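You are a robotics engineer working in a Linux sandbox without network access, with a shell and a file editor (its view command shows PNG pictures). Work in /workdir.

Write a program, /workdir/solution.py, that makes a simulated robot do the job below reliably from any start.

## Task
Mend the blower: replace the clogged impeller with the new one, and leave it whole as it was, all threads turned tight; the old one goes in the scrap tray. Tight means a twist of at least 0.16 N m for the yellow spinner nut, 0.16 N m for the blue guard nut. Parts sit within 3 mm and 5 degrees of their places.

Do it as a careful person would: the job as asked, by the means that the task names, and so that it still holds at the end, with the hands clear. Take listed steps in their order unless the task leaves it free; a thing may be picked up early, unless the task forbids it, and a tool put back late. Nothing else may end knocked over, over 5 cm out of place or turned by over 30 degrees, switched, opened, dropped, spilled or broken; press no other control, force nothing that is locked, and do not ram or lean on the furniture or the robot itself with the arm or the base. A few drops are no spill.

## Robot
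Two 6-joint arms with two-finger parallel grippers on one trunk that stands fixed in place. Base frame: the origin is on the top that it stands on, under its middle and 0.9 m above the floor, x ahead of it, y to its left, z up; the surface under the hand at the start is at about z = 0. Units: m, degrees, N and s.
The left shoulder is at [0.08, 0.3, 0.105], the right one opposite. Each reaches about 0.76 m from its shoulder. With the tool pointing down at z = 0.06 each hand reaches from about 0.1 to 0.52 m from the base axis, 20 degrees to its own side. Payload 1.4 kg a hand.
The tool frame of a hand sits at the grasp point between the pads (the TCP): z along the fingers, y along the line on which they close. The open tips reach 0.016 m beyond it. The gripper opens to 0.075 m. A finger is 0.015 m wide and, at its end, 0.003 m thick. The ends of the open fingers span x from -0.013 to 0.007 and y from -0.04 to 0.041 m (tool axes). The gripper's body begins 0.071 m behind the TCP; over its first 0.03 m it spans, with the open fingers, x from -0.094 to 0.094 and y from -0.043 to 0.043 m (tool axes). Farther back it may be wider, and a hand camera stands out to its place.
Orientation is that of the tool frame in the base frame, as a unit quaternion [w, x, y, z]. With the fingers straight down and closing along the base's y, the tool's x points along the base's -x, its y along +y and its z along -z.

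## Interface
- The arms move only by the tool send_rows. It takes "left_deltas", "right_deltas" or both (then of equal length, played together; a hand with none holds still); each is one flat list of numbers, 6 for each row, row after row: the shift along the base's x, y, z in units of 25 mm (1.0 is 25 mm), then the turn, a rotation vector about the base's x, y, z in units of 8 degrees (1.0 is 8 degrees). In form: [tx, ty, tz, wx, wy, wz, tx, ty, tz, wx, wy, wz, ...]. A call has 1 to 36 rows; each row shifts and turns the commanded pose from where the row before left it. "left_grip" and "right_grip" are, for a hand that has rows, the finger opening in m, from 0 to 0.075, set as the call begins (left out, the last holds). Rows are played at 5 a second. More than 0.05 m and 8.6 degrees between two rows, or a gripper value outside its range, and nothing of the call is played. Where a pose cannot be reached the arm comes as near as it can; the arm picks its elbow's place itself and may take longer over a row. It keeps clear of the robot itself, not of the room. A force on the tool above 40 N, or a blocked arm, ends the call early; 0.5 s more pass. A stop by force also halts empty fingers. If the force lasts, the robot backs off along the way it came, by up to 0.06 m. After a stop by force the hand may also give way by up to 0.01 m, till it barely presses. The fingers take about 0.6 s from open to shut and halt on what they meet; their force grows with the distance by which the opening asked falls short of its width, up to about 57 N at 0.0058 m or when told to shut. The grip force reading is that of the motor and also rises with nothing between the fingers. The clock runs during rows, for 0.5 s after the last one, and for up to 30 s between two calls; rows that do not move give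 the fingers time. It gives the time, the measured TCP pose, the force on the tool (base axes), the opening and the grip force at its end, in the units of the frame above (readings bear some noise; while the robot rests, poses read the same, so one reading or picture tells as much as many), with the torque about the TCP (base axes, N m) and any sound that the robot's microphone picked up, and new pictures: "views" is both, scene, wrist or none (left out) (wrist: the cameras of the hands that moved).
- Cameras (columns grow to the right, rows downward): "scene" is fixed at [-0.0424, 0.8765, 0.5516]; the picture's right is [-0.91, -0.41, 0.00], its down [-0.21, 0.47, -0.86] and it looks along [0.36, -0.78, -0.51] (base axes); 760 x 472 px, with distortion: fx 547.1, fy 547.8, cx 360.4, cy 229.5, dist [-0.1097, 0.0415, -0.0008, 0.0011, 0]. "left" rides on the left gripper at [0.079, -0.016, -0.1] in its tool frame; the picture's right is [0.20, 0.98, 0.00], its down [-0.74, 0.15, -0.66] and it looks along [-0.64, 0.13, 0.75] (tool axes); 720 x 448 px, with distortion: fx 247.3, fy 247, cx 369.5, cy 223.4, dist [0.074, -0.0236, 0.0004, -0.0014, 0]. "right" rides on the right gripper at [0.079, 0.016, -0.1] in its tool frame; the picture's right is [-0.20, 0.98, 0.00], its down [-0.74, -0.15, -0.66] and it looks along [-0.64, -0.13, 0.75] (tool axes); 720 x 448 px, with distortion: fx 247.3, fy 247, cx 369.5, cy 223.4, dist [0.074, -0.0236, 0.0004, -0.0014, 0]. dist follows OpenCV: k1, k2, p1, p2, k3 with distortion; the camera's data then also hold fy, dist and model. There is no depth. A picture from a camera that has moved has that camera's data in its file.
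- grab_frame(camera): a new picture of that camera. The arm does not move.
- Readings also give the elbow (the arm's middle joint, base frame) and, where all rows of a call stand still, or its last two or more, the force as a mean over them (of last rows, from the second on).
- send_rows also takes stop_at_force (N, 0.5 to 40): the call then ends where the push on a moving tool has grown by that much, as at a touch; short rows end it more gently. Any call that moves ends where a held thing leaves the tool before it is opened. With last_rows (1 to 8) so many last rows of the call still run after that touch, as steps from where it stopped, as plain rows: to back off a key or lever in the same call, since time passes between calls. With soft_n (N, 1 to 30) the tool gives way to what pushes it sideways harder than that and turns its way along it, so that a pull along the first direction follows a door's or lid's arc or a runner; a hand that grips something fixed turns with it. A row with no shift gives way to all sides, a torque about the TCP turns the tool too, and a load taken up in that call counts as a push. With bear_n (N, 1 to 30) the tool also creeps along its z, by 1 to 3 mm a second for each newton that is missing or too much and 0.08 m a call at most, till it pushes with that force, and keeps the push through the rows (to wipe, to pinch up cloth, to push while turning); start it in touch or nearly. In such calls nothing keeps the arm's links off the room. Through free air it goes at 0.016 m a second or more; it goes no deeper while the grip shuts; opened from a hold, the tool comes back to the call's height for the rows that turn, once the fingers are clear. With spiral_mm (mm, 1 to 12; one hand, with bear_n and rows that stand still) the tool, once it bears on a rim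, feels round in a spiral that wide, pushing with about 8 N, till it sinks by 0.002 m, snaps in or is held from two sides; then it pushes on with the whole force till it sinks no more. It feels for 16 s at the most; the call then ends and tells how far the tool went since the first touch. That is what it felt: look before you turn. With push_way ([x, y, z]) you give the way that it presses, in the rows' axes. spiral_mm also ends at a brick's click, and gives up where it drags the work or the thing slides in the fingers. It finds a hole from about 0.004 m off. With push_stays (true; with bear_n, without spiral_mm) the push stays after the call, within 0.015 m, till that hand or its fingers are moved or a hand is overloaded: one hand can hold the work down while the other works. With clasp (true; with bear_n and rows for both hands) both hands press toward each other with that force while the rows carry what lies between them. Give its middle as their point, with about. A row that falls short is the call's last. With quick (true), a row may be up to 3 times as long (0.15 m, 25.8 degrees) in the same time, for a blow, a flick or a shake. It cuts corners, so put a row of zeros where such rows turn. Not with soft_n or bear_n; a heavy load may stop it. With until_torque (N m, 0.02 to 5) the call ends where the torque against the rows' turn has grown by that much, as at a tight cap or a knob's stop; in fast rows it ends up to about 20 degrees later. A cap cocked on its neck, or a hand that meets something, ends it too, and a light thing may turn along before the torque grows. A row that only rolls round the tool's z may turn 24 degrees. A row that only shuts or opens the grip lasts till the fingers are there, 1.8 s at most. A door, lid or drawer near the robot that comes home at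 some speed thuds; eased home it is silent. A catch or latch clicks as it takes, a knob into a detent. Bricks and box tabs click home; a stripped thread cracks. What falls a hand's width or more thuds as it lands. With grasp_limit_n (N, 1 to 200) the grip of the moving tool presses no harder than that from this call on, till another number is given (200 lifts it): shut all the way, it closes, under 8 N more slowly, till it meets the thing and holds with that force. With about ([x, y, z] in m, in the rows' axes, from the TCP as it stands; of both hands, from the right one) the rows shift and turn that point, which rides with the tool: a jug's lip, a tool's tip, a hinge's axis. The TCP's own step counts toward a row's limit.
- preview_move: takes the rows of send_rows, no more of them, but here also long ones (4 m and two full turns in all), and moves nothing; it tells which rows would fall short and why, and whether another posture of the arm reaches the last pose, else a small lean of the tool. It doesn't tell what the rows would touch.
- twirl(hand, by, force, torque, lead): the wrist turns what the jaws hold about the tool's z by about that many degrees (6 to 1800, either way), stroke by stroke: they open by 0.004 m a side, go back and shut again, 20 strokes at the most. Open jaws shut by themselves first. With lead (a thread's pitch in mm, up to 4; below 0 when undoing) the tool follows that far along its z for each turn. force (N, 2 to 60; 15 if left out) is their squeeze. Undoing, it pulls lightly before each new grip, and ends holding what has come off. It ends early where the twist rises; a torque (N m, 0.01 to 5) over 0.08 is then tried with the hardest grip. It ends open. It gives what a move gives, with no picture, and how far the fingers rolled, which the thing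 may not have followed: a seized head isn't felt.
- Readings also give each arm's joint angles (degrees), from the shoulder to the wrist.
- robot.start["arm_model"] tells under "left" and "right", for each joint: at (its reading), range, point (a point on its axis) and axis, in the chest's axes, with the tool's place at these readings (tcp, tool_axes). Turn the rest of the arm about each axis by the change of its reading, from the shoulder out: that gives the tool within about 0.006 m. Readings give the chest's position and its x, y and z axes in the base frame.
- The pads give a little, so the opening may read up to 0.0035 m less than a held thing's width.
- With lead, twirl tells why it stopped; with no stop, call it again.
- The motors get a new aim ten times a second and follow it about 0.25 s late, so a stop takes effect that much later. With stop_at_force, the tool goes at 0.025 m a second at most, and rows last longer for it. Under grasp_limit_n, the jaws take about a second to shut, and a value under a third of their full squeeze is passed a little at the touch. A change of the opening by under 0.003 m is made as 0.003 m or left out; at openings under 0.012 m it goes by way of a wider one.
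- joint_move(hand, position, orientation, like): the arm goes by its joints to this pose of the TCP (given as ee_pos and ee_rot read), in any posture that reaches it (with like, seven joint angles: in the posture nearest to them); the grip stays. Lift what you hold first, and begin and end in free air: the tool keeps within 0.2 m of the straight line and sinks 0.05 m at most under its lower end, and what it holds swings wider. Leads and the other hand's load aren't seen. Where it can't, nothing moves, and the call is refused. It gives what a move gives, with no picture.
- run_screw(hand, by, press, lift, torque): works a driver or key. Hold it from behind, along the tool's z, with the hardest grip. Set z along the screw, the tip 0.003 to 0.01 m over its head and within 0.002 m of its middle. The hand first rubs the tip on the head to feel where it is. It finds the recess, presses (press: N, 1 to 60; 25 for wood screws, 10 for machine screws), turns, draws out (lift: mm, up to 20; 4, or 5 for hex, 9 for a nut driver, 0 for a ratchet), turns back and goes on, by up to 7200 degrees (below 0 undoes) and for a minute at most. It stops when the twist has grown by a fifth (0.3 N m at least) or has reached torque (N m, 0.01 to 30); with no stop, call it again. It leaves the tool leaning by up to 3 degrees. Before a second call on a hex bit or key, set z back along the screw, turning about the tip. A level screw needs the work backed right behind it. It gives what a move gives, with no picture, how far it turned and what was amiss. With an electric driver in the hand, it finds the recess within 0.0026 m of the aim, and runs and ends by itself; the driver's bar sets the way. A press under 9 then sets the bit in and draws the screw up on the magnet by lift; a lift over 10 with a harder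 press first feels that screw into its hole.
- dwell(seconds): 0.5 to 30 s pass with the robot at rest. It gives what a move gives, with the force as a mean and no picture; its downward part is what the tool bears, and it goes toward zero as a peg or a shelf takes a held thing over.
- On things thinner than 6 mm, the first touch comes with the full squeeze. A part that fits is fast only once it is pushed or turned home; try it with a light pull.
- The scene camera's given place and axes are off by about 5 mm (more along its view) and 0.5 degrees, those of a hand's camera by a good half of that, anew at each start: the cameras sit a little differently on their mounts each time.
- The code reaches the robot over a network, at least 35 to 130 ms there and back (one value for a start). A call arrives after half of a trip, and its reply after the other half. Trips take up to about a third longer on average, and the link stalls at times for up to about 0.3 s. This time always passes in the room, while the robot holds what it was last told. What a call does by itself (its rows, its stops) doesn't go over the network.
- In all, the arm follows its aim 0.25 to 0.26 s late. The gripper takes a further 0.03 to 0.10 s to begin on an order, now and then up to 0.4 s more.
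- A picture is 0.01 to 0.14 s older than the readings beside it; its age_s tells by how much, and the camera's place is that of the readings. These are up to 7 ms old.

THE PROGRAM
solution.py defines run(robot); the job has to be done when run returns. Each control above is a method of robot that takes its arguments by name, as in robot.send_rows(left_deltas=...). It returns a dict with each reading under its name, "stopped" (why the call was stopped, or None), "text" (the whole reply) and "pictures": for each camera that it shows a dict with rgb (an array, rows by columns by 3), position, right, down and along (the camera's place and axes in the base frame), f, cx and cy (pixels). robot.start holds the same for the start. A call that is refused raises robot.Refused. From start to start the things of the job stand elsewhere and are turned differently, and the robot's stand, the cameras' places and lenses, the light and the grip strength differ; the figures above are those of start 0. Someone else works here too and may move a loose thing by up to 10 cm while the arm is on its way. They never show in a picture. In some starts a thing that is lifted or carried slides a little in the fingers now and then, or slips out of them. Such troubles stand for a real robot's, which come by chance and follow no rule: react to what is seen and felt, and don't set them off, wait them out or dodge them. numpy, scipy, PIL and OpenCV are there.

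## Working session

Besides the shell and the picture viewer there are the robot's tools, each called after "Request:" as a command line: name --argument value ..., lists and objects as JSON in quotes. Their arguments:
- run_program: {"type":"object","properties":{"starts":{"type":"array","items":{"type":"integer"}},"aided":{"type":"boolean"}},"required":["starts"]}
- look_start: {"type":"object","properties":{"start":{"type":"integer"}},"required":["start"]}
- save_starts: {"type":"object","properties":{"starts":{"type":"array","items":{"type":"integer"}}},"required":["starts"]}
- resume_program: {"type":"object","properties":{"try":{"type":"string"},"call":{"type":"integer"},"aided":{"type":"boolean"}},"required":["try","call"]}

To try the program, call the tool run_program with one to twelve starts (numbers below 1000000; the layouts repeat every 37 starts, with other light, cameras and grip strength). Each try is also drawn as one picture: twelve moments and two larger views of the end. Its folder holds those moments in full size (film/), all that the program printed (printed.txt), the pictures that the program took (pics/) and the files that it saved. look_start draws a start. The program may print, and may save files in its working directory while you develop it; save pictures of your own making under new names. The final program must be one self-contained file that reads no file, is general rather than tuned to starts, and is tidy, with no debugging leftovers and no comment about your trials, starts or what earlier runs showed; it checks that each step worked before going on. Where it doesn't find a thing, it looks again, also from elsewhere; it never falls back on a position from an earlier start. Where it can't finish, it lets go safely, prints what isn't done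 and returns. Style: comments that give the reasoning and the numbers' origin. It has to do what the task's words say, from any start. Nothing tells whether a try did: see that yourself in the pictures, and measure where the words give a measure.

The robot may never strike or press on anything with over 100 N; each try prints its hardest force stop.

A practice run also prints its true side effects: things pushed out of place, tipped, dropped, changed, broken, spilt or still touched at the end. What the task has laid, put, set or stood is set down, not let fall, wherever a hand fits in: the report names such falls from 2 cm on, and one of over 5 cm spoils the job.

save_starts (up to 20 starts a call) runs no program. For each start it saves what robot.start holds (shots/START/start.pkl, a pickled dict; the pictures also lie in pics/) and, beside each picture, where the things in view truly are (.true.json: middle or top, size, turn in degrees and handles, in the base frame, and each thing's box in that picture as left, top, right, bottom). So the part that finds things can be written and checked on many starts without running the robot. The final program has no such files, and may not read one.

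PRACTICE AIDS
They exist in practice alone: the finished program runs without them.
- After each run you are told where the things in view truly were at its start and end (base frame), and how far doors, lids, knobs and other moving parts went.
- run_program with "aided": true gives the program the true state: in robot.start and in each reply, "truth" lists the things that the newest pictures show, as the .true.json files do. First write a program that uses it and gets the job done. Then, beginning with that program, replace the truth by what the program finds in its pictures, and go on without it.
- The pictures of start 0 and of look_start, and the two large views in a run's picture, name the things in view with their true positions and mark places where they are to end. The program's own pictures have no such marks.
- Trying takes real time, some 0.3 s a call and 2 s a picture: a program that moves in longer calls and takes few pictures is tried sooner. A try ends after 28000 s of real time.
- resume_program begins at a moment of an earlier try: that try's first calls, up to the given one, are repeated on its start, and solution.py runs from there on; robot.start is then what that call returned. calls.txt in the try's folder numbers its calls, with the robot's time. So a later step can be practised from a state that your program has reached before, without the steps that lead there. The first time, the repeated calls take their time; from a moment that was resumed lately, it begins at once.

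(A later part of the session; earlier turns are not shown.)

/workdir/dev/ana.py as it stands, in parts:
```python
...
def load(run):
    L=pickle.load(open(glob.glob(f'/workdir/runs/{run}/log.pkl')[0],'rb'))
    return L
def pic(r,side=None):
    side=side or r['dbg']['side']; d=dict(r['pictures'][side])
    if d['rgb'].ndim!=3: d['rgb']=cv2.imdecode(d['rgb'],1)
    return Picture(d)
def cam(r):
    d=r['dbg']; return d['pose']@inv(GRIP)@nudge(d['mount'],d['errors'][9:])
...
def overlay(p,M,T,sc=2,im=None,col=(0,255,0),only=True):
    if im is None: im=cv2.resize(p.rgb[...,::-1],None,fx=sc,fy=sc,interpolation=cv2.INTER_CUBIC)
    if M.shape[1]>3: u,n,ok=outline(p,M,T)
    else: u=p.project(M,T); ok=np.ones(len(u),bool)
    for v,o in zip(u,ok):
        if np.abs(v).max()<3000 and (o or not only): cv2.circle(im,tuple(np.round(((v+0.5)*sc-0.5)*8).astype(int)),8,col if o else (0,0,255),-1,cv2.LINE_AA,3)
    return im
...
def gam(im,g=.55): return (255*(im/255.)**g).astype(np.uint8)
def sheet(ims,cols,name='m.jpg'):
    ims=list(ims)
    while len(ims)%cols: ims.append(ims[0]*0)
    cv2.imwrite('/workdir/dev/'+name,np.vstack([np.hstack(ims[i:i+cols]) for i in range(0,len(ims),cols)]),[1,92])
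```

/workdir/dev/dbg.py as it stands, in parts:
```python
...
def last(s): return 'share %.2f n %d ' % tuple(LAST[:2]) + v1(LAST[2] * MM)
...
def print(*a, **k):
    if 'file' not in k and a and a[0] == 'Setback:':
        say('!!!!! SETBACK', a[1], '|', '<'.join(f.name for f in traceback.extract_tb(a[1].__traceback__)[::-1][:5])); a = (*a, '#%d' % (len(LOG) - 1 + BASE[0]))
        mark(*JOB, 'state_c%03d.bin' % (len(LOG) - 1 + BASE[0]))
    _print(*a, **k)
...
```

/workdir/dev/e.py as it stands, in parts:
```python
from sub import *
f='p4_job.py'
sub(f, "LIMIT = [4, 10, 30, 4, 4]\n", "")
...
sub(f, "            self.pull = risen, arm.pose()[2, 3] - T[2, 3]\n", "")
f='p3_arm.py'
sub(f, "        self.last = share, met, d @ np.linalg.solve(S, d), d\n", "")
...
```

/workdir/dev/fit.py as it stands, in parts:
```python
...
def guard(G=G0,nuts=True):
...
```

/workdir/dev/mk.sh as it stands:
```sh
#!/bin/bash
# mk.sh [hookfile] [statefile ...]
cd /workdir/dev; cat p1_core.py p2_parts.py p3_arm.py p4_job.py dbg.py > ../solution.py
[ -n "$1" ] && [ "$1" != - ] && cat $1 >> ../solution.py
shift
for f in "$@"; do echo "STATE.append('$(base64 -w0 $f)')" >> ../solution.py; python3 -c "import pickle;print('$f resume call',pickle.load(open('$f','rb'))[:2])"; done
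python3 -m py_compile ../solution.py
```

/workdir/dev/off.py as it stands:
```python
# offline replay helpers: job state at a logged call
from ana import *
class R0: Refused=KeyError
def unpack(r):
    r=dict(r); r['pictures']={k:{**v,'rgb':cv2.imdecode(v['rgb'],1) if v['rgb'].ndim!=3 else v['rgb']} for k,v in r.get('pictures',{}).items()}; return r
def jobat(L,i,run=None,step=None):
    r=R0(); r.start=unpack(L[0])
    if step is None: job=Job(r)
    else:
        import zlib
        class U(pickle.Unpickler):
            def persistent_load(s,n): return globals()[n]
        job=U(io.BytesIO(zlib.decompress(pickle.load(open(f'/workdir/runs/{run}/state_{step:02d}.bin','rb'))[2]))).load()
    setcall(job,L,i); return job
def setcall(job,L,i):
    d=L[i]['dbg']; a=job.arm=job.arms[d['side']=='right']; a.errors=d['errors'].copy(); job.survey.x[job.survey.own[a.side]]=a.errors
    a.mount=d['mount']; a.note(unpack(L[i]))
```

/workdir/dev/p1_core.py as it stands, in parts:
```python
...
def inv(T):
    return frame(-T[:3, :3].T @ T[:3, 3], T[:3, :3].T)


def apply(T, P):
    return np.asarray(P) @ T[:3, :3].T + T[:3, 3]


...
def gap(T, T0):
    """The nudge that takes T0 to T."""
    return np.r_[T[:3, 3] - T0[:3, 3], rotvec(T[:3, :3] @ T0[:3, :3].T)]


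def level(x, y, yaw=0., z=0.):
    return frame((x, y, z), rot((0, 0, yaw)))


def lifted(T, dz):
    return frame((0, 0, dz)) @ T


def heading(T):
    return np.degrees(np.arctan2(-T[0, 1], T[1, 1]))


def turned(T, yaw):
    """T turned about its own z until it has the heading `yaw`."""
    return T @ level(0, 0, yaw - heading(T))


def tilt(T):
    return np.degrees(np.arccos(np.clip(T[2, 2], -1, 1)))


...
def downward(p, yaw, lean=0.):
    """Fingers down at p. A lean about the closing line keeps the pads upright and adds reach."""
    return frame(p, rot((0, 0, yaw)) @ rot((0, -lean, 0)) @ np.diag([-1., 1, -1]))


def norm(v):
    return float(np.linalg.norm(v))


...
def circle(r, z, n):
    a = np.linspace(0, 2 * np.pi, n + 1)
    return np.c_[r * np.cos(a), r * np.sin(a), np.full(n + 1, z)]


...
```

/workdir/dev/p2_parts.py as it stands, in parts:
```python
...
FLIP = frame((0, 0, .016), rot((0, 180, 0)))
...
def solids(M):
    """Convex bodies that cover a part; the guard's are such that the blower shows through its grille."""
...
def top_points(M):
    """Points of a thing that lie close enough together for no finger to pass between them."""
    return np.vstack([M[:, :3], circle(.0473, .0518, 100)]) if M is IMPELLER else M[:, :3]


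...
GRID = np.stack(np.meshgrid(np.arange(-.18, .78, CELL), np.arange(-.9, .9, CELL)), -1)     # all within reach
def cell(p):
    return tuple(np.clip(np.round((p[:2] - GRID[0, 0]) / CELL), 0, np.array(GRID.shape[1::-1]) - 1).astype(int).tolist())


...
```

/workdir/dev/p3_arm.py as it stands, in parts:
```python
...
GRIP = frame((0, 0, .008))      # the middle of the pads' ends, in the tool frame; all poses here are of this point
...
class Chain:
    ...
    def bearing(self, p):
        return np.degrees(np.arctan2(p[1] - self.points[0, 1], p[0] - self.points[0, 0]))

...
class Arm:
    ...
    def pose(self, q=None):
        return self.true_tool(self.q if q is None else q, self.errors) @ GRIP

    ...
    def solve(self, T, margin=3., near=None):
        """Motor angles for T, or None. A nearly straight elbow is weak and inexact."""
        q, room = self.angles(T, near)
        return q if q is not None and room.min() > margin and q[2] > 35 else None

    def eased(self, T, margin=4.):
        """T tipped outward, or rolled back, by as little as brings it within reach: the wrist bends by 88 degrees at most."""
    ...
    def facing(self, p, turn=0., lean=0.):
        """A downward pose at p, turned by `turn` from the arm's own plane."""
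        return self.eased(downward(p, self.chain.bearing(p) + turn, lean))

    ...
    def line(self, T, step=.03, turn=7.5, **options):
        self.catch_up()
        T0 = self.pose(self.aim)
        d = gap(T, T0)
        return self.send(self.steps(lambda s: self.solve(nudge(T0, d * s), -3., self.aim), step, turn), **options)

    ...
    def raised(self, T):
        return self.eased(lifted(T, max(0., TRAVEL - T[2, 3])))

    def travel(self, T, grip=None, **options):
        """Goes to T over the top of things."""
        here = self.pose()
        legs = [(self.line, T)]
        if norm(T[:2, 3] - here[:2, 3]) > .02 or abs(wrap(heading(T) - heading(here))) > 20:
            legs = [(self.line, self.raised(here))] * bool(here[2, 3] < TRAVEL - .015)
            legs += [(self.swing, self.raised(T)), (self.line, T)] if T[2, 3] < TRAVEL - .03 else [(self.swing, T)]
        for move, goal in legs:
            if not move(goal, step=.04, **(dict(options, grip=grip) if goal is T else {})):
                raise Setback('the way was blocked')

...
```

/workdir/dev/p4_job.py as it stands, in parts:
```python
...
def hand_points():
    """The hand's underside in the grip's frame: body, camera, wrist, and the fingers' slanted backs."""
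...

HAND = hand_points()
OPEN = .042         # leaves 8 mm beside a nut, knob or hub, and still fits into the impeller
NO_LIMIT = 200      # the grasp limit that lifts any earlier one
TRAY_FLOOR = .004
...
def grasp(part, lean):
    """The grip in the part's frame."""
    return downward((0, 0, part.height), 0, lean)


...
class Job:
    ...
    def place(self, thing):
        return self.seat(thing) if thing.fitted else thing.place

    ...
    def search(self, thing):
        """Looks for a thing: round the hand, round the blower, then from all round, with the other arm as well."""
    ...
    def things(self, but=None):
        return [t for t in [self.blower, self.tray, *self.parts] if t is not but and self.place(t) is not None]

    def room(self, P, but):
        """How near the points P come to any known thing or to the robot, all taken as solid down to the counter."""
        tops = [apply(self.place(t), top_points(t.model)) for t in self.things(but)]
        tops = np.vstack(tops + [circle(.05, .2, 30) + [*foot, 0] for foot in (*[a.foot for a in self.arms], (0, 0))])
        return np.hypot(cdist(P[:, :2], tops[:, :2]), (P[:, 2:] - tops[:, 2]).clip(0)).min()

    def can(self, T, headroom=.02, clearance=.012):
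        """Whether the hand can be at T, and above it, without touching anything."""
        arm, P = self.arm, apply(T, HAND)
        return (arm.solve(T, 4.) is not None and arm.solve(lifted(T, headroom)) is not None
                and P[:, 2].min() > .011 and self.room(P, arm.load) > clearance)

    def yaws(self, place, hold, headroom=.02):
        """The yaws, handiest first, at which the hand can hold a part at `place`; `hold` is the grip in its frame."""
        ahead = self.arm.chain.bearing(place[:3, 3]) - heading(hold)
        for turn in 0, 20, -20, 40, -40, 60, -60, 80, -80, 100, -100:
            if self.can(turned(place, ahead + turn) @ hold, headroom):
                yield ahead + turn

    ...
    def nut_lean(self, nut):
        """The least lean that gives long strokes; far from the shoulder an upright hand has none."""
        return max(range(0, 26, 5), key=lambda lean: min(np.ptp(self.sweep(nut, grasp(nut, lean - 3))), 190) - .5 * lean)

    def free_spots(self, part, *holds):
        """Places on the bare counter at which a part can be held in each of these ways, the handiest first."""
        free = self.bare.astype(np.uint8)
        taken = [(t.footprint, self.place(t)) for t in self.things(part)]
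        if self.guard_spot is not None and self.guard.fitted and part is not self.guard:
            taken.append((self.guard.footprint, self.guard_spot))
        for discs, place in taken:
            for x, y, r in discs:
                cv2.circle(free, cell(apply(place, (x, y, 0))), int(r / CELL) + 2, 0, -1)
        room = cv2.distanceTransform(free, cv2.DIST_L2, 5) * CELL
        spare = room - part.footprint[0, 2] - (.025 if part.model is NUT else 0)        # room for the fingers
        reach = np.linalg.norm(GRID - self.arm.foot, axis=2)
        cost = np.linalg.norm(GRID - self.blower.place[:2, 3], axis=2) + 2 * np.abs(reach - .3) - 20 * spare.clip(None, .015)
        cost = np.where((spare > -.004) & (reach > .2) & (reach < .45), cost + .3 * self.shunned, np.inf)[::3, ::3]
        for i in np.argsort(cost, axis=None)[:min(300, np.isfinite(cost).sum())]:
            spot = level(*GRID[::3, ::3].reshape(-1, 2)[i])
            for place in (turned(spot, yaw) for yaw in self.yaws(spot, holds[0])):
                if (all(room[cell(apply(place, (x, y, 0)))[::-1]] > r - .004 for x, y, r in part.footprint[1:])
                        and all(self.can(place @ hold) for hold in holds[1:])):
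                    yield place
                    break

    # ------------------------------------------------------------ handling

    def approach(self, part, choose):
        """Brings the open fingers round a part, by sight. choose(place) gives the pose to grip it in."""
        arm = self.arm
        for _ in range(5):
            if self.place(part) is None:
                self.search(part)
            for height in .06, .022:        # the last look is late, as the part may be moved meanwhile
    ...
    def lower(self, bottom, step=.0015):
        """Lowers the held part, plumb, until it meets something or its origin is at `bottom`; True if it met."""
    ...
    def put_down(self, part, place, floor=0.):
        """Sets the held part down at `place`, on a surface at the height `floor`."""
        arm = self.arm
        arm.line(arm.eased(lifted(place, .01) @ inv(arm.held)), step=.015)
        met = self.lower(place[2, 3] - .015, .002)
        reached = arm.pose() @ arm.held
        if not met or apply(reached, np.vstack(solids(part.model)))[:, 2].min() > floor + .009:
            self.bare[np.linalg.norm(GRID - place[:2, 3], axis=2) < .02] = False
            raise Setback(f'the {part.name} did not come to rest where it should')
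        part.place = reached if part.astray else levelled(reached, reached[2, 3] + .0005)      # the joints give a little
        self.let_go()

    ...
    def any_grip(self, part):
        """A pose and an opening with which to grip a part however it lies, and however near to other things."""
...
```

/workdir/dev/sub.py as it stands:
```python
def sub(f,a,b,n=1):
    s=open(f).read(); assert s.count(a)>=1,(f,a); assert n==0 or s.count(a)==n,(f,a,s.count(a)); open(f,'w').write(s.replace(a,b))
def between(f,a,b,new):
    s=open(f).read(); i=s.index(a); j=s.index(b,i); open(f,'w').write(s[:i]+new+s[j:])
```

View /workdir/dev/m.jpg

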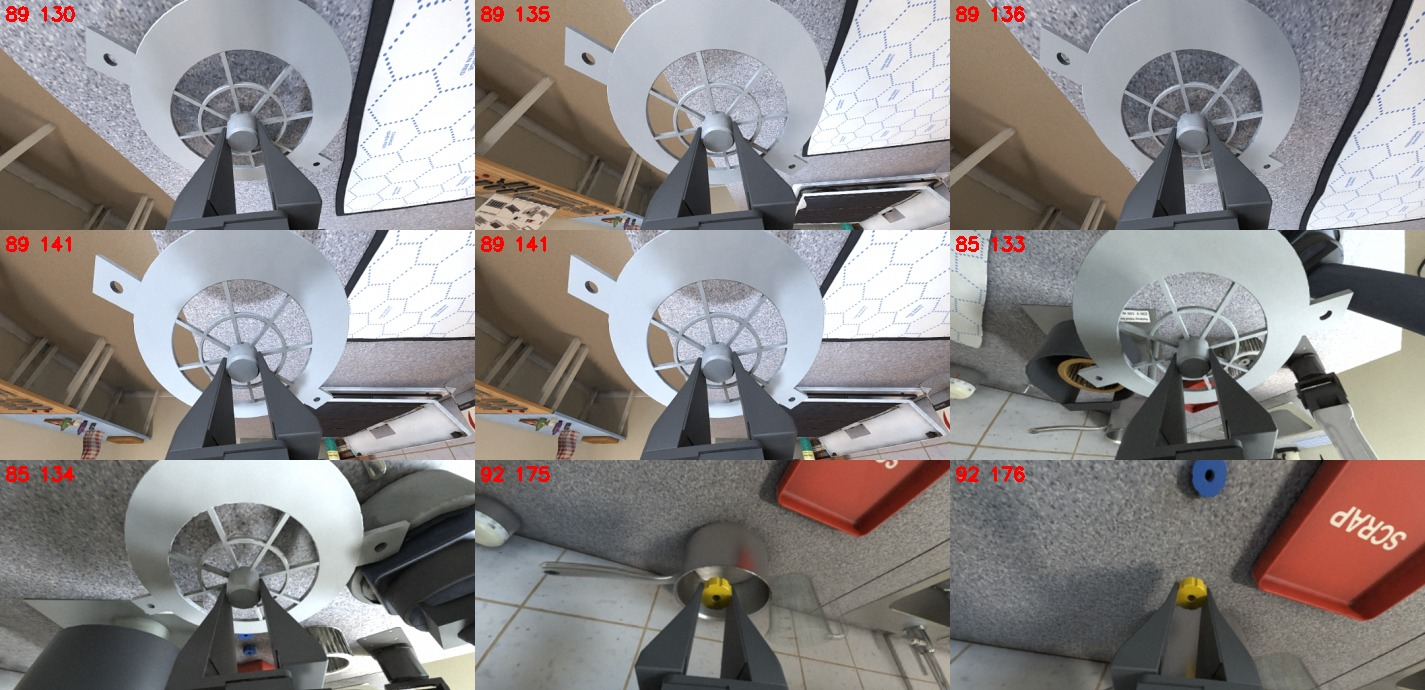

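```bash
cd /workdir/dev; cat > nog.py <<'E'
from off import *
import zlib,re
def state(run,name):
    class U(pickle.Unpickler):
        def persistent_load(s,n): return globals()[n]
    return U(io.BytesIO(zlib.decompress(pickle.load(open(f'/workdir/runs/{run}/{name}','rb'))[2]))).load()
if __name__=='__main__':
  for run,c in (a.split(':') for a in sys.argv[1:]):
    j=state(run,f'state_c{c}.bin'); arm=j.arm
    nut=[p for p in j.parts if p.astray][0]; print(run,c,nut.name,nut.place[:3,3]*1000,'nut_lean',j.nut_lean(nut))
    for lean in (j.nut_lean(nut),0,10,20):
        hold=grasp(nut,lean); ahead=arm.chain.bearing(nut.place[:3,3])-heading(hold); row=[]
        for t in (0,20,-20,40,-40,60,-60,80,-80,100,-100):
            T=turned(nut.place,ahead+t)@hold; P=apply(T,HAND)
            row.append('%s%s%d'%('.' if arm.solve(T,4.) is not None else 'X','.' if arm.solve(lifted(T,.02)) is not None else 'X',j.room(P,None)*1000))
        print('  ',lean,' '.join(row))
E
python3 nog.py 032_start76:276 032_start76:309 032_start78:269 032_start91:443 032_start93:414; for r in 76 78 91 93; do grep "put_down<park" ../runs/032_start$r/notes.txt | grep -v lower | sed -E 's/ t=[0-9]+ put_down<park//; s/ miss.*//' | tr '\n' ';'; echo; done
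```

```text
032_start76 276 yellow nut [ 369.06 -288.43   -3.38] nut_lean 0
   0 ..11 ..9 ..6 ..1 ..0 ..0 ..1 ..1 ..0 ..1 ..1
   0 ..11 ..9 ..6 ..1 ..0 ..0 ..1 ..1 ..0 ..1 ..1
   10 ..11 ..9 ..1 ..2 ..0 ..1 ..1 ..1 ..0 ..1 ..1
   20 ..11 ..9 ..1 ..1 ..0 ..3 ..0 ..1 ..0 ..2 ..1
032_start76 309 yellow nut [ 326.42 -270.28    1.55] nut_lean 0
   0 ..0 ..0 ..0 ..1 ..0 ..1 ..0 ..0 ..0 ..0 ..0
   0 ..0 ..0 ..0 ..1 ..0 ..1 ..0 ..0 ..0 ..0 ..0
   10 ..0 ..1 ..1 ..0 ..0 ..2 ..0 ..0 ..0 ..0 ..0
   20 ..1 ..0 ..0 ..1 ..0 ..4 ..0 ..1 ..0 ..0 ..1
032_start78 269 yellow nut [ 78.59 -33.12  -0.5 ] nut_lean 0
   0 ..0 ..1 ..2 ..0 ..2 ..2 ..2 ..0 ..0 ..0 ..0
   0 ..0 ..1 ..2 ..0 ..2 ..2 ..2 ..0 ..0 ..0 ..0
   10 ..1 ..0 ..0 ..3 ..1 ..1 ..0 ..0 ..1 ..1 ..1
   20 ..1 ..0 ..2 ..1 ..0 ..1 ..0 ..0 ..0 ..1 ..0
032_start91 443 blue nut [108.71  53.25   2.96] nut_lean 10
   10 ..5 ..3 ..2 ..1 ..1 ..1 ..1 ..1 ..2 ..3 ..4
   0 ..5 ..11 ..4 ..12 ..2 ..14 ..1 ..3 ..3 ..1 ..2
   10 ..5 ..3 ..2 ..1 ..1 ..1 ..1 ..1 ..2 ..3 ..4
   20 ..5 ..2 ..0 ..1 ..1 ..0 ..0 ..0 ..0 ..4 ..2
032_start93 414 blue nut [ 269.22 -234.96   -3.01] nut_lean 20
   20 ..11 ..4 ..2 ..1 ..0 ..1 ..0 ..0 ..0 ..1 ..0
   0 ..12 ..0 ..2 ..2 ..0 ..0 ..0 ..0 ..0 ..0 ..0
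   10 ..12 ..1 ..1 ..1 ..0 ..0 ..0 ..0 ..0 ..1 ..0
   20 ..11 ..4 ..2 ..1 ..0 ..1 ..0 ..0 ..0 ..1 ..0
#63 r [153.4 -19.4 25.5] y72 l25;#124 r [213.6 14.8 25.1] y44 l6;#149 r [23.7 -595.7 26.4] y-96 l5;#196 r [369.2 -288.3 27.9] y2 l0;#296 r [270.7 -279.8 30.9] y26 l31;#357 r [107.7 14.0 25.5] y101 l1;
#53 r [125.1 -9.1 23.7] y77 l11;#102 r [431.0 -224.5 23.8] y51 l6;#127 r [34.5 -574.7 27.5] y-95 l5;#175 r [115.0 53.3 24.4] y81 l0;
#60 r [107.8 -11.9 24.1] y81 l26;#109 r [106.9 53.2 26.8] y142 l1;#132 r [448.3 -153.3 27.6] y40 l5;#176 r [78.1 -597.9 26.8] y-86 l1;#461 r [27.3 -593.0 24.5] y-96 l1;
#65 r [272.2 -233.8 22.3] y17 l16;#118 r [79.1 -593.0 22.6] y-86 l6;#141 r [432.1 -198.2 26.4] y15 l5;#194 r [79.4 -511.9 25.3] y-84 l0;#432 r [-16.6 -483.0 25.8] y-113 l0;
```

```bash
cd /workdir/dev; ls ../runs/032_start78/ ../runs/032_start78/film | head -40; python3 - <<'E'
from off import *
L=load('032_start78')
ims=[]
d=dict(L[0]['pictures']['scene']); im=cv2.imdecode(d['rgb'],1)[...,::-1]; ims.append(cv2.resize(im,(720,448)))
for i in (268,271,272,273,276):
    while not L[i]['pictures']: i+=1
    p=pic(L[i]); im=overlay(p,np.vstack([circle(.05,z,40) for z in (0,.05,.1,.15,.2)]),cam(L[i]),1); cv2.putText(im,str(i),(5,20),0,.6,(0,0,255),2); ims.append(gam(im,.8))
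sheet(ims,2)
E
```

```text
../runs/032_start78/:
calls.txt
film
film.png
log.pkl
notes.txt
pics
printed.txt
solution.py
state_00.bin
state_01.bin
state_02.bin
state_03.bin
state_04.bin
state_05.bin
state_06.bin
state_07.bin
state_08.bin
state_c269.bin
state_c274.bin
state_c277.bin
state_c282.bin
state_c285.bin
state_c288.bin
state_c291.bin

../runs/032_start78/film:
00_0s.png
01_34s.png
02_67s.png
03_90s.png
04_113s.png
05_150s.png
06_201s.png
07_256s.png
08_318s.png
09_401s.png
10_526s.png
11_628s.png
```

View /workdir/dev/m.jpg

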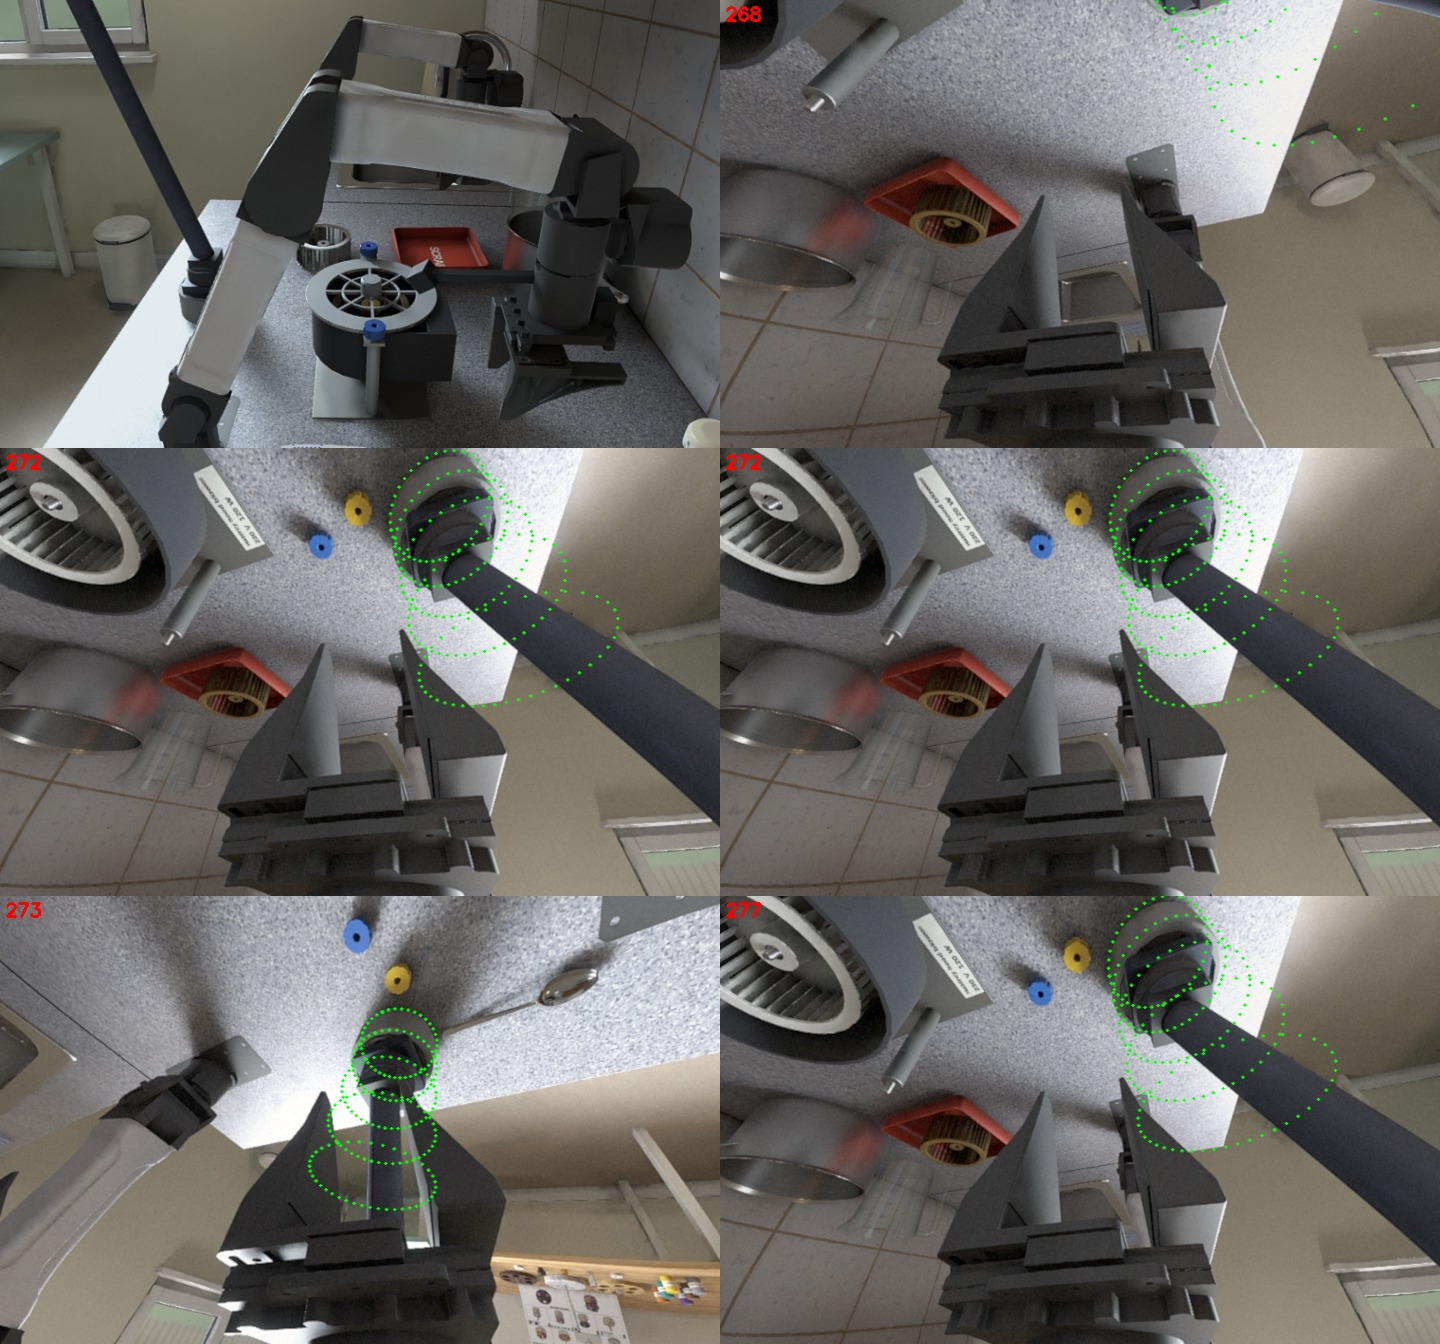

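```bash
cd /workdir/dev; cat > zerr.py <<'E'
import re,glob,numpy as np
for f in sorted(glob.glob('/workdir/runs/03[0-9]_*/notes.txt')):
    out=[]; last=None; step=0
    for l in open(f):
        m=re.search(r'===== (\d+)',l)
        if m: step=int(m.group(1))
        m=re.search(r'lower<put_down ([lr]) \[([-\d.]+) ([-\d.]+) ([-\d.]+)\]',l)
        if m: last=m
        elif last and 'held' not in l:
            s,x,y,z=last.group(1),*map(float,last.groups()[1:]); last=None
            fy=300 if s=='l' else -300
            if step in(2,3,4,5): out.append('%s%d:b%d r%d z%+d'%(s,step,np.degrees(np.arctan2(y-fy,x-60)),np.hypot(x-60,y-fy),z-(17 if step==4 else 13.5)))
    print(f.split('/')[3][4:],' | '.join(out[:6]))
E
python3 zerr.py
```

```text
start26 r2:b11 r325 z-3 | r3:b69 r377 z+0 | r4:b78 r205 z+4 | r5:b78 r340 z+1
start28 r2:b71 r296 z+1 | r3:b81 r338 z+5 | r4:b-86 r314 z+4 | r5:b70 r356 z+3
start29 r2:b79 r304 z+1 | r3:b10 r350 z-2 | r4:b-96 r296 z+1 | r5:b77 r380 z+0
start30 r2:b80 r294 z+0 | r3:b11 r369 z-5 | r4:b-84 r204 z+2 | r5:b80 r359 z+0
start33 r2:b80 r303 z+0 | r3:b10 r359 z-2 | r4:b-96 r294 z+3 | r5:b17 r419 z-2
start36 r2:b5 r310 z-3 | r3:b74 r291 z+1 | r4:b-93 r376 z+3 | r5:b71 r353 z+0
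start38 l2:b-9 r302 z-2 | l3:b5 r282 z-2 | l4:b66 r301 z+2 | l5:b1 r210 z-2
start40 l2:b3 r273 z+0 | l3:b0 r208 z-2 | l4:b66 r300 z+2 | l5:b-2 r317 z-1
start39 r2:b71 r295 z+1 | r3:b3 r346 z-4 | r4:b-96 r297 z+3 | r5:b-129 r204 z+36 | r5:b-107 r441 z+33 | r5:b-96 r450 z+33
start42 r2:b15 r347 z-5 | r3:b22 r411 z-7 | r4:b-84 r314 z+0
start43 r2:b77 r249 z+3 | r2:b77 r259 z+0 | r2:b73 r301 z-1 | r3:b80 r238 z+2 | r4:b-93 r383 z+0 | r5:b69 r368 z+0
start44 l2:b-7 r302 z-1 | l3:b1 r245 z-2 | l4:b48 r298 z+1 | l5:b77 r299 z+9 | l5:b77 r301 z+0 | l5:b78 r299 z+6
start46 l2:b5 r247 z-2 | l3:b45 r323 z-1 | l4:b72 r298 z+3 | l5:b48 r408 z+17 | l5:b-5 r204 z+1 | l5:b101 r353 z+4
start48 r2:b64 r362 z+0 | r3:b74 r346 z+4 | r4:b73 r199 z+0 | r5:b62 r429 z+2
start49 l2:b-16 r358 z-3 | l3:b0 r210 z+0 | l4:b66 r300 z+0 | l5:b38 r300 z-2
start50 l2:b2 r291 z-3 | l3:b-7 r238 z-6 | l4:b58 r294 z+0 | l5:b-24 r351 z-4
start76 r2:b71 r296 z+1 | r3:b63 r352 z+0 | r4:b-97 r296 z+4 | r5:b2 r308 z-1
start78 r2:b77 r298 z-1 | r3:b11 r379 z-2 | r4:b-95 r276 z+1 | r5:b80 r357 z+0
start79 r2:b11 r323 z-5 | r3:b19 r376 z-6 | r4:b-86 r294 z+0 | r5:b83 r346 z+1
start80 r2:b73 r303 z+0 | r3:b77 r232 z+2 | r4:b-94 r294 z+0 | r5:b69 r366 z+0
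start85 r2:b65 r350 z+0 | r3:b62 r416 z+7 | r4:b77 r215 z+25 | r4:b-97 r209 z+5 | r5:b73 r293 z+3
start87 l2:b-14 r301 z-3 | l3:b0 r301 z-6 | l4:b59 r301 z+3 | l5:b-22 r353 z-4
start88 l2:b-2 r299 z-3 | l3:b-5 r228 z-4 | l4:b60 r348 z+2 | l5:b13 r225 z-3
start89 r2:b78 r288 z+2 | r3:b4 r336 z-1 | r4:b-95 r284 z+10 | r4:b-113 r200 z+10 | r4:b-100 r408 z+16
start90 r2:b15 r309 z-3 | r3:b23 r365 z-1 | r4:b-94 r296 z+4 | r5:b12 r381 z-4
start91 r2:b80 r294 z+3 | r3:b82 r356 z+5 | r4:b20 r416 z-4 | r5:b-85 r298 z+1
start92 l2:b9 r320 z-1 | l3:b20 r222 z-1 | l4:b65 r394 z+2 | l5:b9 r388 z+45 | l5:b12 r269 z-1
start93 r2:b17 r219 z-3 | r3:b-85 r293 z-1 | r4:b15 r384 z-5 | r5:b-84 r213 z+0
```

```bash
cd /workdir/dev; cat > ed.py <<'E'
from sub import *
f='p4_job.py'
sub(f,'''        tops = [apply(self.place(t), top_points(t.model)) for t in self.things(but)]
        tops = np.vstack(tops + [circle(.05, .2, 30) + [*foot, 0] for foot in (*[a.foot for a in self.arms], (0, 0))])
''','''        tops = [apply(self.place(t), top_points(t.model)) for t in self.things(but)]
        tops = np.vstack(tops + [TRUNK] + [circle(.05, .2, 30) + [*arm.foot, 0] for arm in self.arms])
''')
sub(f,'''HAND = hand_points()
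''','''HAND = hand_points()
TRUNK = np.vstack([circle(.05, .06, 30), circle(.043, .11, 30), circle(.025, .3, 16) - [.02, 0, 0]])      # base, block and pole
''')
sub(f,'''    def yaws(self, place, hold, headroom=.02):''','''    def yaws(self, place, hold, headroom=.02, clearance=.012):''')
sub(f,'''            if self.can(turned(place, ahead + turn) @ hold, headroom):''','''            if self.can(turned(place, ahead + turn) @ hold, headroom, clearance):''')
sub(f,'''        if self.guard_spot is not None and self.guard.fitted and part is not self.guard:''',
'''        taken.append(([(0, 0, .06)] + [(*arm.foot, .06) for arm in self.arms], np.eye(4)))
        if self.guard_spot is not None and self.guard.fitted and part is not self.guard:''')
between(f,'''        for i in np.argsort(cost, axis=None)''','''    # ------------------------------------------------------------ handling''','''        spots = GRID[::3, ::3].reshape(-1, 2)[np.argsort(cost, axis=None)[:min(300, np.isfinite(cost).sum())]]
        for clearance in .03, .015:     # more than a grip needs, as the next one may be at another lean
            for spot in (level(*p) for p in spots):
                for place in (turned(spot, yaw) for yaw in self.yaws(spot, holds[0], .02, clearance)):
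                    if (all(room[cell(apply(place, (x, y, 0)))[::-1]] > r - .004 for x, y, r in part.footprint[1:])
                            and all(self.can(place @ hold) for hold in holds[1:])):
                        yield place
                        break

''')
sub(f,'''        arm.line(arm.eased(lifted(place, .01) @ inv(arm.held)), step=.015)
        met = self.lower(place[2, 3] - .015, .002)
        reached = arm.pose() @ arm.held
        if not met or apply(reached, np.vstack(solids(part.model)))[:, 2].min() > floor + .009:''',
'''        arm.line(arm.eased(lifted(place, .01) @ inv(arm.held)), step=.015, stop_at_force=15)
        met = self.lower(place[2, 3] - .015, .002)
        reached = arm.pose() @ arm.held
        # Far from where the arm's errors were learnt, heights are off by up to 0.016 m.
        if not met or apply(reached, np.vstack(solids(part.model)))[:, 2].min() > floor + .018:''')
sub('p3_arm.py','''        for move, goal in legs:
            if not move(goal, step=.04, **(dict(options, grip=grip) if goal is T else {})):''','''        if T[2, 3] < min(.1, here[2, 3] - .03) or T[2, 3] < .1 and len(legs) > 1:
            options['stop_at_force'] = 20       # down here the hand may meet things that are no part of the job
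        for move, goal in legs:
            if not move(goal, step=.04, **(dict(options, grip=grip) if goal is T else {})):''')
E
cat sub.py; python3 ed.py; grep -n -B3 -A22 "def free_spots" p4_job.py | tail -12; python3 - <<'E'
import sys; sys.argv=['']
from nog import *
j=state('032_start78','state_c269.bin'); n=j.yellow
import time; t=time.time()
for T,o in [j.any_grip(n)]: print(T[:3,3]*1000,heading(T),tilt(T@FLIP),o,j.room(apply(T,HAND),n),time.time()-t)
E
```

```text
def sub(f,a,b,n=1):
    s=open(f).read(); assert s.count(a)>=1,(f,a); assert n==0 or s.count(a)==n,(f,a,s.count(a)); open(f,'w').write(s.replace(a,b))
def between(f,a,b,new):
    s=open(f).read(); i=s.index(a); j=s.index(b,i); open(f,'w').write(s[:i]+new+s[j:])
367-        spare = room - part.footprint[0, 2] - (.025 if part.model is NUT else 0)        # room for the fingers
368-        reach = np.linalg.norm(GRID - self.arm.foot, axis=2)
369-        cost = np.linalg.norm(GRID - self.blower.place[:2, 3], axis=2) + 2 * np.abs(reach - .3) - 20 * spare.clip(None, .015)
370-        cost = np.where((spare > -.004) & (reach > .2) & (reach < .45), cost + .3 * self.shunned, np.inf)[::3, ::3]
371-        spots = GRID[::3, ::3].reshape(-1, 2)[np.argsort(cost, axis=None)[:min(300, np.isfinite(cost).sum())]]
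372-        for clearance in .03, .015:     # more than a grip needs, as the next one may be at another lean
373-            for spot in (level(*p) for p in spots):
374-                for place in (turned(spot, yaw) for yaw in self.yaws(spot, holds[0], .02, clearance)):
375-                    if (all(room[cell(apply(place, (x, y, 0)))[::-1]] > r - .004 for x, y, r in part.footprint[1:])
376-                            and all(self.can(place @ hold) for hold in holds[1:])):
377-                        yield place
378-                        break
[ 78.59 -33.12  13.  ] 101.03620146848775 38.00000000000003 0.034 0.008771009656171905 7.338166952133179
```

```bash
cd /workdir/dev; python3 - <<'E'
from sub import *
sub('p3_arm.py',"        if T[2, 3] < min(.1, here[2, 3] - .03) or T[2, 3] < .1 and len(legs) > 1:\n","        if T[2, 3] < .1:\n")
E
cat p1_core.py p2_parts.py p3_arm.py p4_job.py > ../solution.py; cat >> ../solution.py <<'E'

def run(robot):
    import pickle
    job = Job(robot); arm = job.arm = job.arms[1]; out = []
    arm.line(arm.raised(arm.pose()), still=1)
    arm.travel(arm.facing(np.array([.15, -.08, .22])), grip=.034, still=2)
    rng = np.random.default_rng(0); n = 0
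    while len(out) < 450 and n < 40000:
        n += 1
        r, a = rng.uniform(.065, .17), rng.uniform(-110, 70)
        p = np.array([r * np.cos(np.radians(a)), r * np.sin(np.radians(a)), .013])
        T = downward(p, arm.chain.bearing(p) + rng.uniform(-100, 100), rng.uniform(-38, 38))
        q = arm.solve(T, 4.)
        if q is None or arm.solve(lifted(T, .06)) is None: continue
        P = apply(T, HAND); room = job.room(P, None)
        if P[:, 2].min() < .011 or room < .004 or room > .06: continue
        A, B = lifted(T, .06) @ inv(GRIP), T @ inv(GRIP)
        rows = [gap(A, arm.sent), gap(B, A)]
        try: text = robot.preview_move(right_deltas=np.ravel(np.array(rows) / ([.025] * 3 + [8.] * 3)).tolist())['text']
        except robot.Refused as e: text = 'REFUSED ' + str(e)
        out.append((T, room, text))
    pickle.dump(out, open('prev.pkl', 'wb')); print(len(out), n, out[0][2][:300])
E
```

```text
(no output)
```

Request:
run_program --starts '[4]' --aided true

```text
start 4: the program ran to its end; ended at 104 s after 452 calls; force stops 0; side effects: none; picture: runs/033_start4/film.png
truly, at the start (base frame, m): spare hood blower middle [0.273, -0.119, 0.064], turned -87.0 degrees; new impeller middle [0.172, 0.172, 0.026], turned -178.0 degrees; grey inlet guard middle [0.262, -0.119, 0.128], turned -87.0 degrees; yellow spinner nut middle [0.262, -0.119, 0.093], turned -87.0 degrees; blue guard nut middle [0.258, -0.022, 0.129], turned -87.0 degrees; blue guard nut middle [0.267, -0.217, 0.129], turned -87.0 degrees; clogged impeller middle [0.262, -0.119, 0.075], turned -87.0 degrees; scrap tray top [0.389, 0.187, 0.004], turned -86.0 degrees; scrap tray middle [0.389, 0.187, 0.015], turned -86.0 degrees; measuring jug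 middle [0.6, 0.31, 0.073], turned 110.0 degrees; washing-up liquid middle [0.63, -0.39, 0.113], turned -80.0 degrees; dial middle [0.65, -0.3, 0.048], turned to 0.0 degrees (shut 0.0, open 355.0); kitchen timer middle [0.65, -0.3, 0.017], turned -90.0 degrees; new grease filter middle [0.34, -0.543, 0.004], its own corners [[0.162, -0.283, 0.005], [0.162, -0.805, 0.005], [0.519, -0.805, 0.005], [0.519, -0.282, 0.005]], 100% lying open; saucepan middle [0.585, 0.03, 0.067], turned -90.0 degrees; new carbon filter middle [0.328, -0.555, 0.002], its own corners [[0.149, -0.295, 0.002], [0.15, -0.817, 0.002], [0.507, -0.817, 0.002], [0.508, -0.294, 0.002]], 100% lying open
truly, at the end (base frame, m): spare hood blower middle [0.273, -0.119, 0.064], turned -87.0 degrees; new impeller middle [0.172, 0.172, 0.026], turned -178.0 degrees; grey inlet guard middle [0.262, -0.119, 0.128], turned -87.0 degrees; yellow spinner nut middle [0.262, -0.119, 0.093], turned -87.0 degrees; blue guard nut middle [0.258, -0.022, 0.129], turned -87.0 degrees; blue guard nut middle [0.267, -0.217, 0.129], turned -87.0 degrees; clogged impeller middle [0.262, -0.119, 0.075], turned -87.0 degrees; scrap tray top [0.389, 0.187, 0.004], turned -86.0 degrees; scrap tray middle [0.389, 0.187, 0.015], turned -86.0 degrees; measuring jug middle [0.6, 0.31, 0.073], turned 110.0 degrees; saucepan middle [0.585, 0.03, 0.067], turned -90.0 degrees
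truly, parts that move: dial turns from 0 (shut) to 355 (open) degrees: 0 at the start, 0 to 0 on the way, 0 at the end
450 6767 every row is in reach
```

```bash
cd /workdir/dev; ./mk.sh -; cat > pv.py <<'E'
from off import *
R=pickle.load(open('/workdir/runs/033_start4/prev.pkl','rb'))
bad=[r for r in R if 'every row' not in r[2]]; print(len(bad),len(R))
print([b[2][:260] for b in bad[:3]])
H=hand_points()
def d(T,pts): P=apply(T,H); return np.hypot(cdist(P[:,:2],pts[:,:2]),(P[:,2:]-pts[:,2]).clip(0)).min()
y=np.array(['row 2' in r[2] and 'body' in r[2] for r in R]); print(y.sum())
rows=np.array([[d(r[0],TRUNK),d(r[0],circle(.05,.2,30)+[.06,-.3,0]),norm(r[0][:2,3]-[.06,-.3]),tilt(r[0]@FLIP)] for r in R])
for lo,hi in((0,.008),(.008,.015),(.015,.02),(.02,.03),(.03,.04),(.04,.06),(.06,1)):
    for k in (0,1):
        s=(rows[:,k]>=lo)&(rows[:,k]<hi)&(rows[:,1-k]>.05); print('trunk foot'.split()[k],lo,hi,y[s].sum(),s.sum(),end='   ')
    print()
E
python3 pv.py
```

```text
66 450
["right hand would fall short: row 1, 2 (row 1: the arm would meet the robot's body; short by 0.122 m and 53.0 degrees; another posture of the arm reaches the last pose)", "right hand would fall short: row 1, 2 (row 1: the arm would meet the robot's body; short by 0.129 m and 67.0 degrees; another posture of the arm reaches the last pose)", "right hand would fall short: row 1, 2 (row 1: the arm would meet the robot's body; short by 0.107 m and 59.0 degrees; another posture of the arm reaches the last pose)"]
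35
trunk 0 0.008 0 0   foot 0 0.008 3 12   
trunk 0.008 0.015 0 0   foot 0.008 0.015 0 2   
trunk 0.015 0.02 0 0   foot 0.015 0.02 1 4   
trunk 0.02 0.03 0 0   foot 0.02 0.03 3 17   
trunk 0.03 0.04 0 1   foot 0.03 0.04 8 31   
trunk 0.04 0.06 1 174   foot 0.04 0.06 17 105   
trunk 0.06 1 3 138   foot 0.06 1 2 208   
```

```bash
cd /workdir/dev; ls; wc -l p1_core.py p2_parts.py p3_arm.py p4_job.py dbg.py; ./mk.sh -; timeout 550 python3 fake.py 5 11 2 2>&1 | tail -20
```

```text
ana.py
az.py
bak1
bak2
bak3
bak4
base.py
byaw.py
c.jpg
crop.py
dbg.py
dbg_032.py
e.py
e5.py
ears.py
ed.py
ev1.py
f.sh
fake.py
fit.py
good_dbg_030.py
gturn.pkl
gturn.py
h1.py
h_drop.py
h_one.py
h_slip.py
h_x.py
hn.pkl
hn.py
hn2.py
hn3.py
im.pkl
im.py
im2.py
kin.py
lay.py
lm.py
m.jpg
m.png
m2.jpg
mk.sh
mont.py
n.sh
nd.pkl
nd.py
nd2.py
nd3.py
nd4.pkl
nd4.py
nd5.py
nog.py
nv.py
off.py
old
ortho.py
p1_core.py
p2_parts.py
p3_arm.py
p4_job.py
poses.pkl
pv.py
rep.py
rv.py
scenes0.jpg
scenes20.jpg
sh.py
sl.py
spots.py
sub.py
t.py
t2.py
t3.py
t4.py
t5.py
t6.py
t7.py
t8.py
tab.py
tt.py
tw.py
v1.py
v10.py
v11.py
v2.py
v3.py
v4.py
v5.py
v6.py
v7.py
v8.py
v9.py
vis.py
zerr.py
   248 p1_core.py
   275 p2_parts.py
   316 p3_arm.py
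  1087 p4_job.py
   120 dbg.py
  2046 total
5 ended at step 12 854.3999999999992
   cpu 16 sim 854 calls 439 pics 159 spots []
11 ended at step 12 848.799999999999
   cpu 12 sim 849 calls 439 pics 159 spots []
2 ended at step 12 848.1999999999982
   cpu 13 sim 848 calls 431 pics 152 spots []
```

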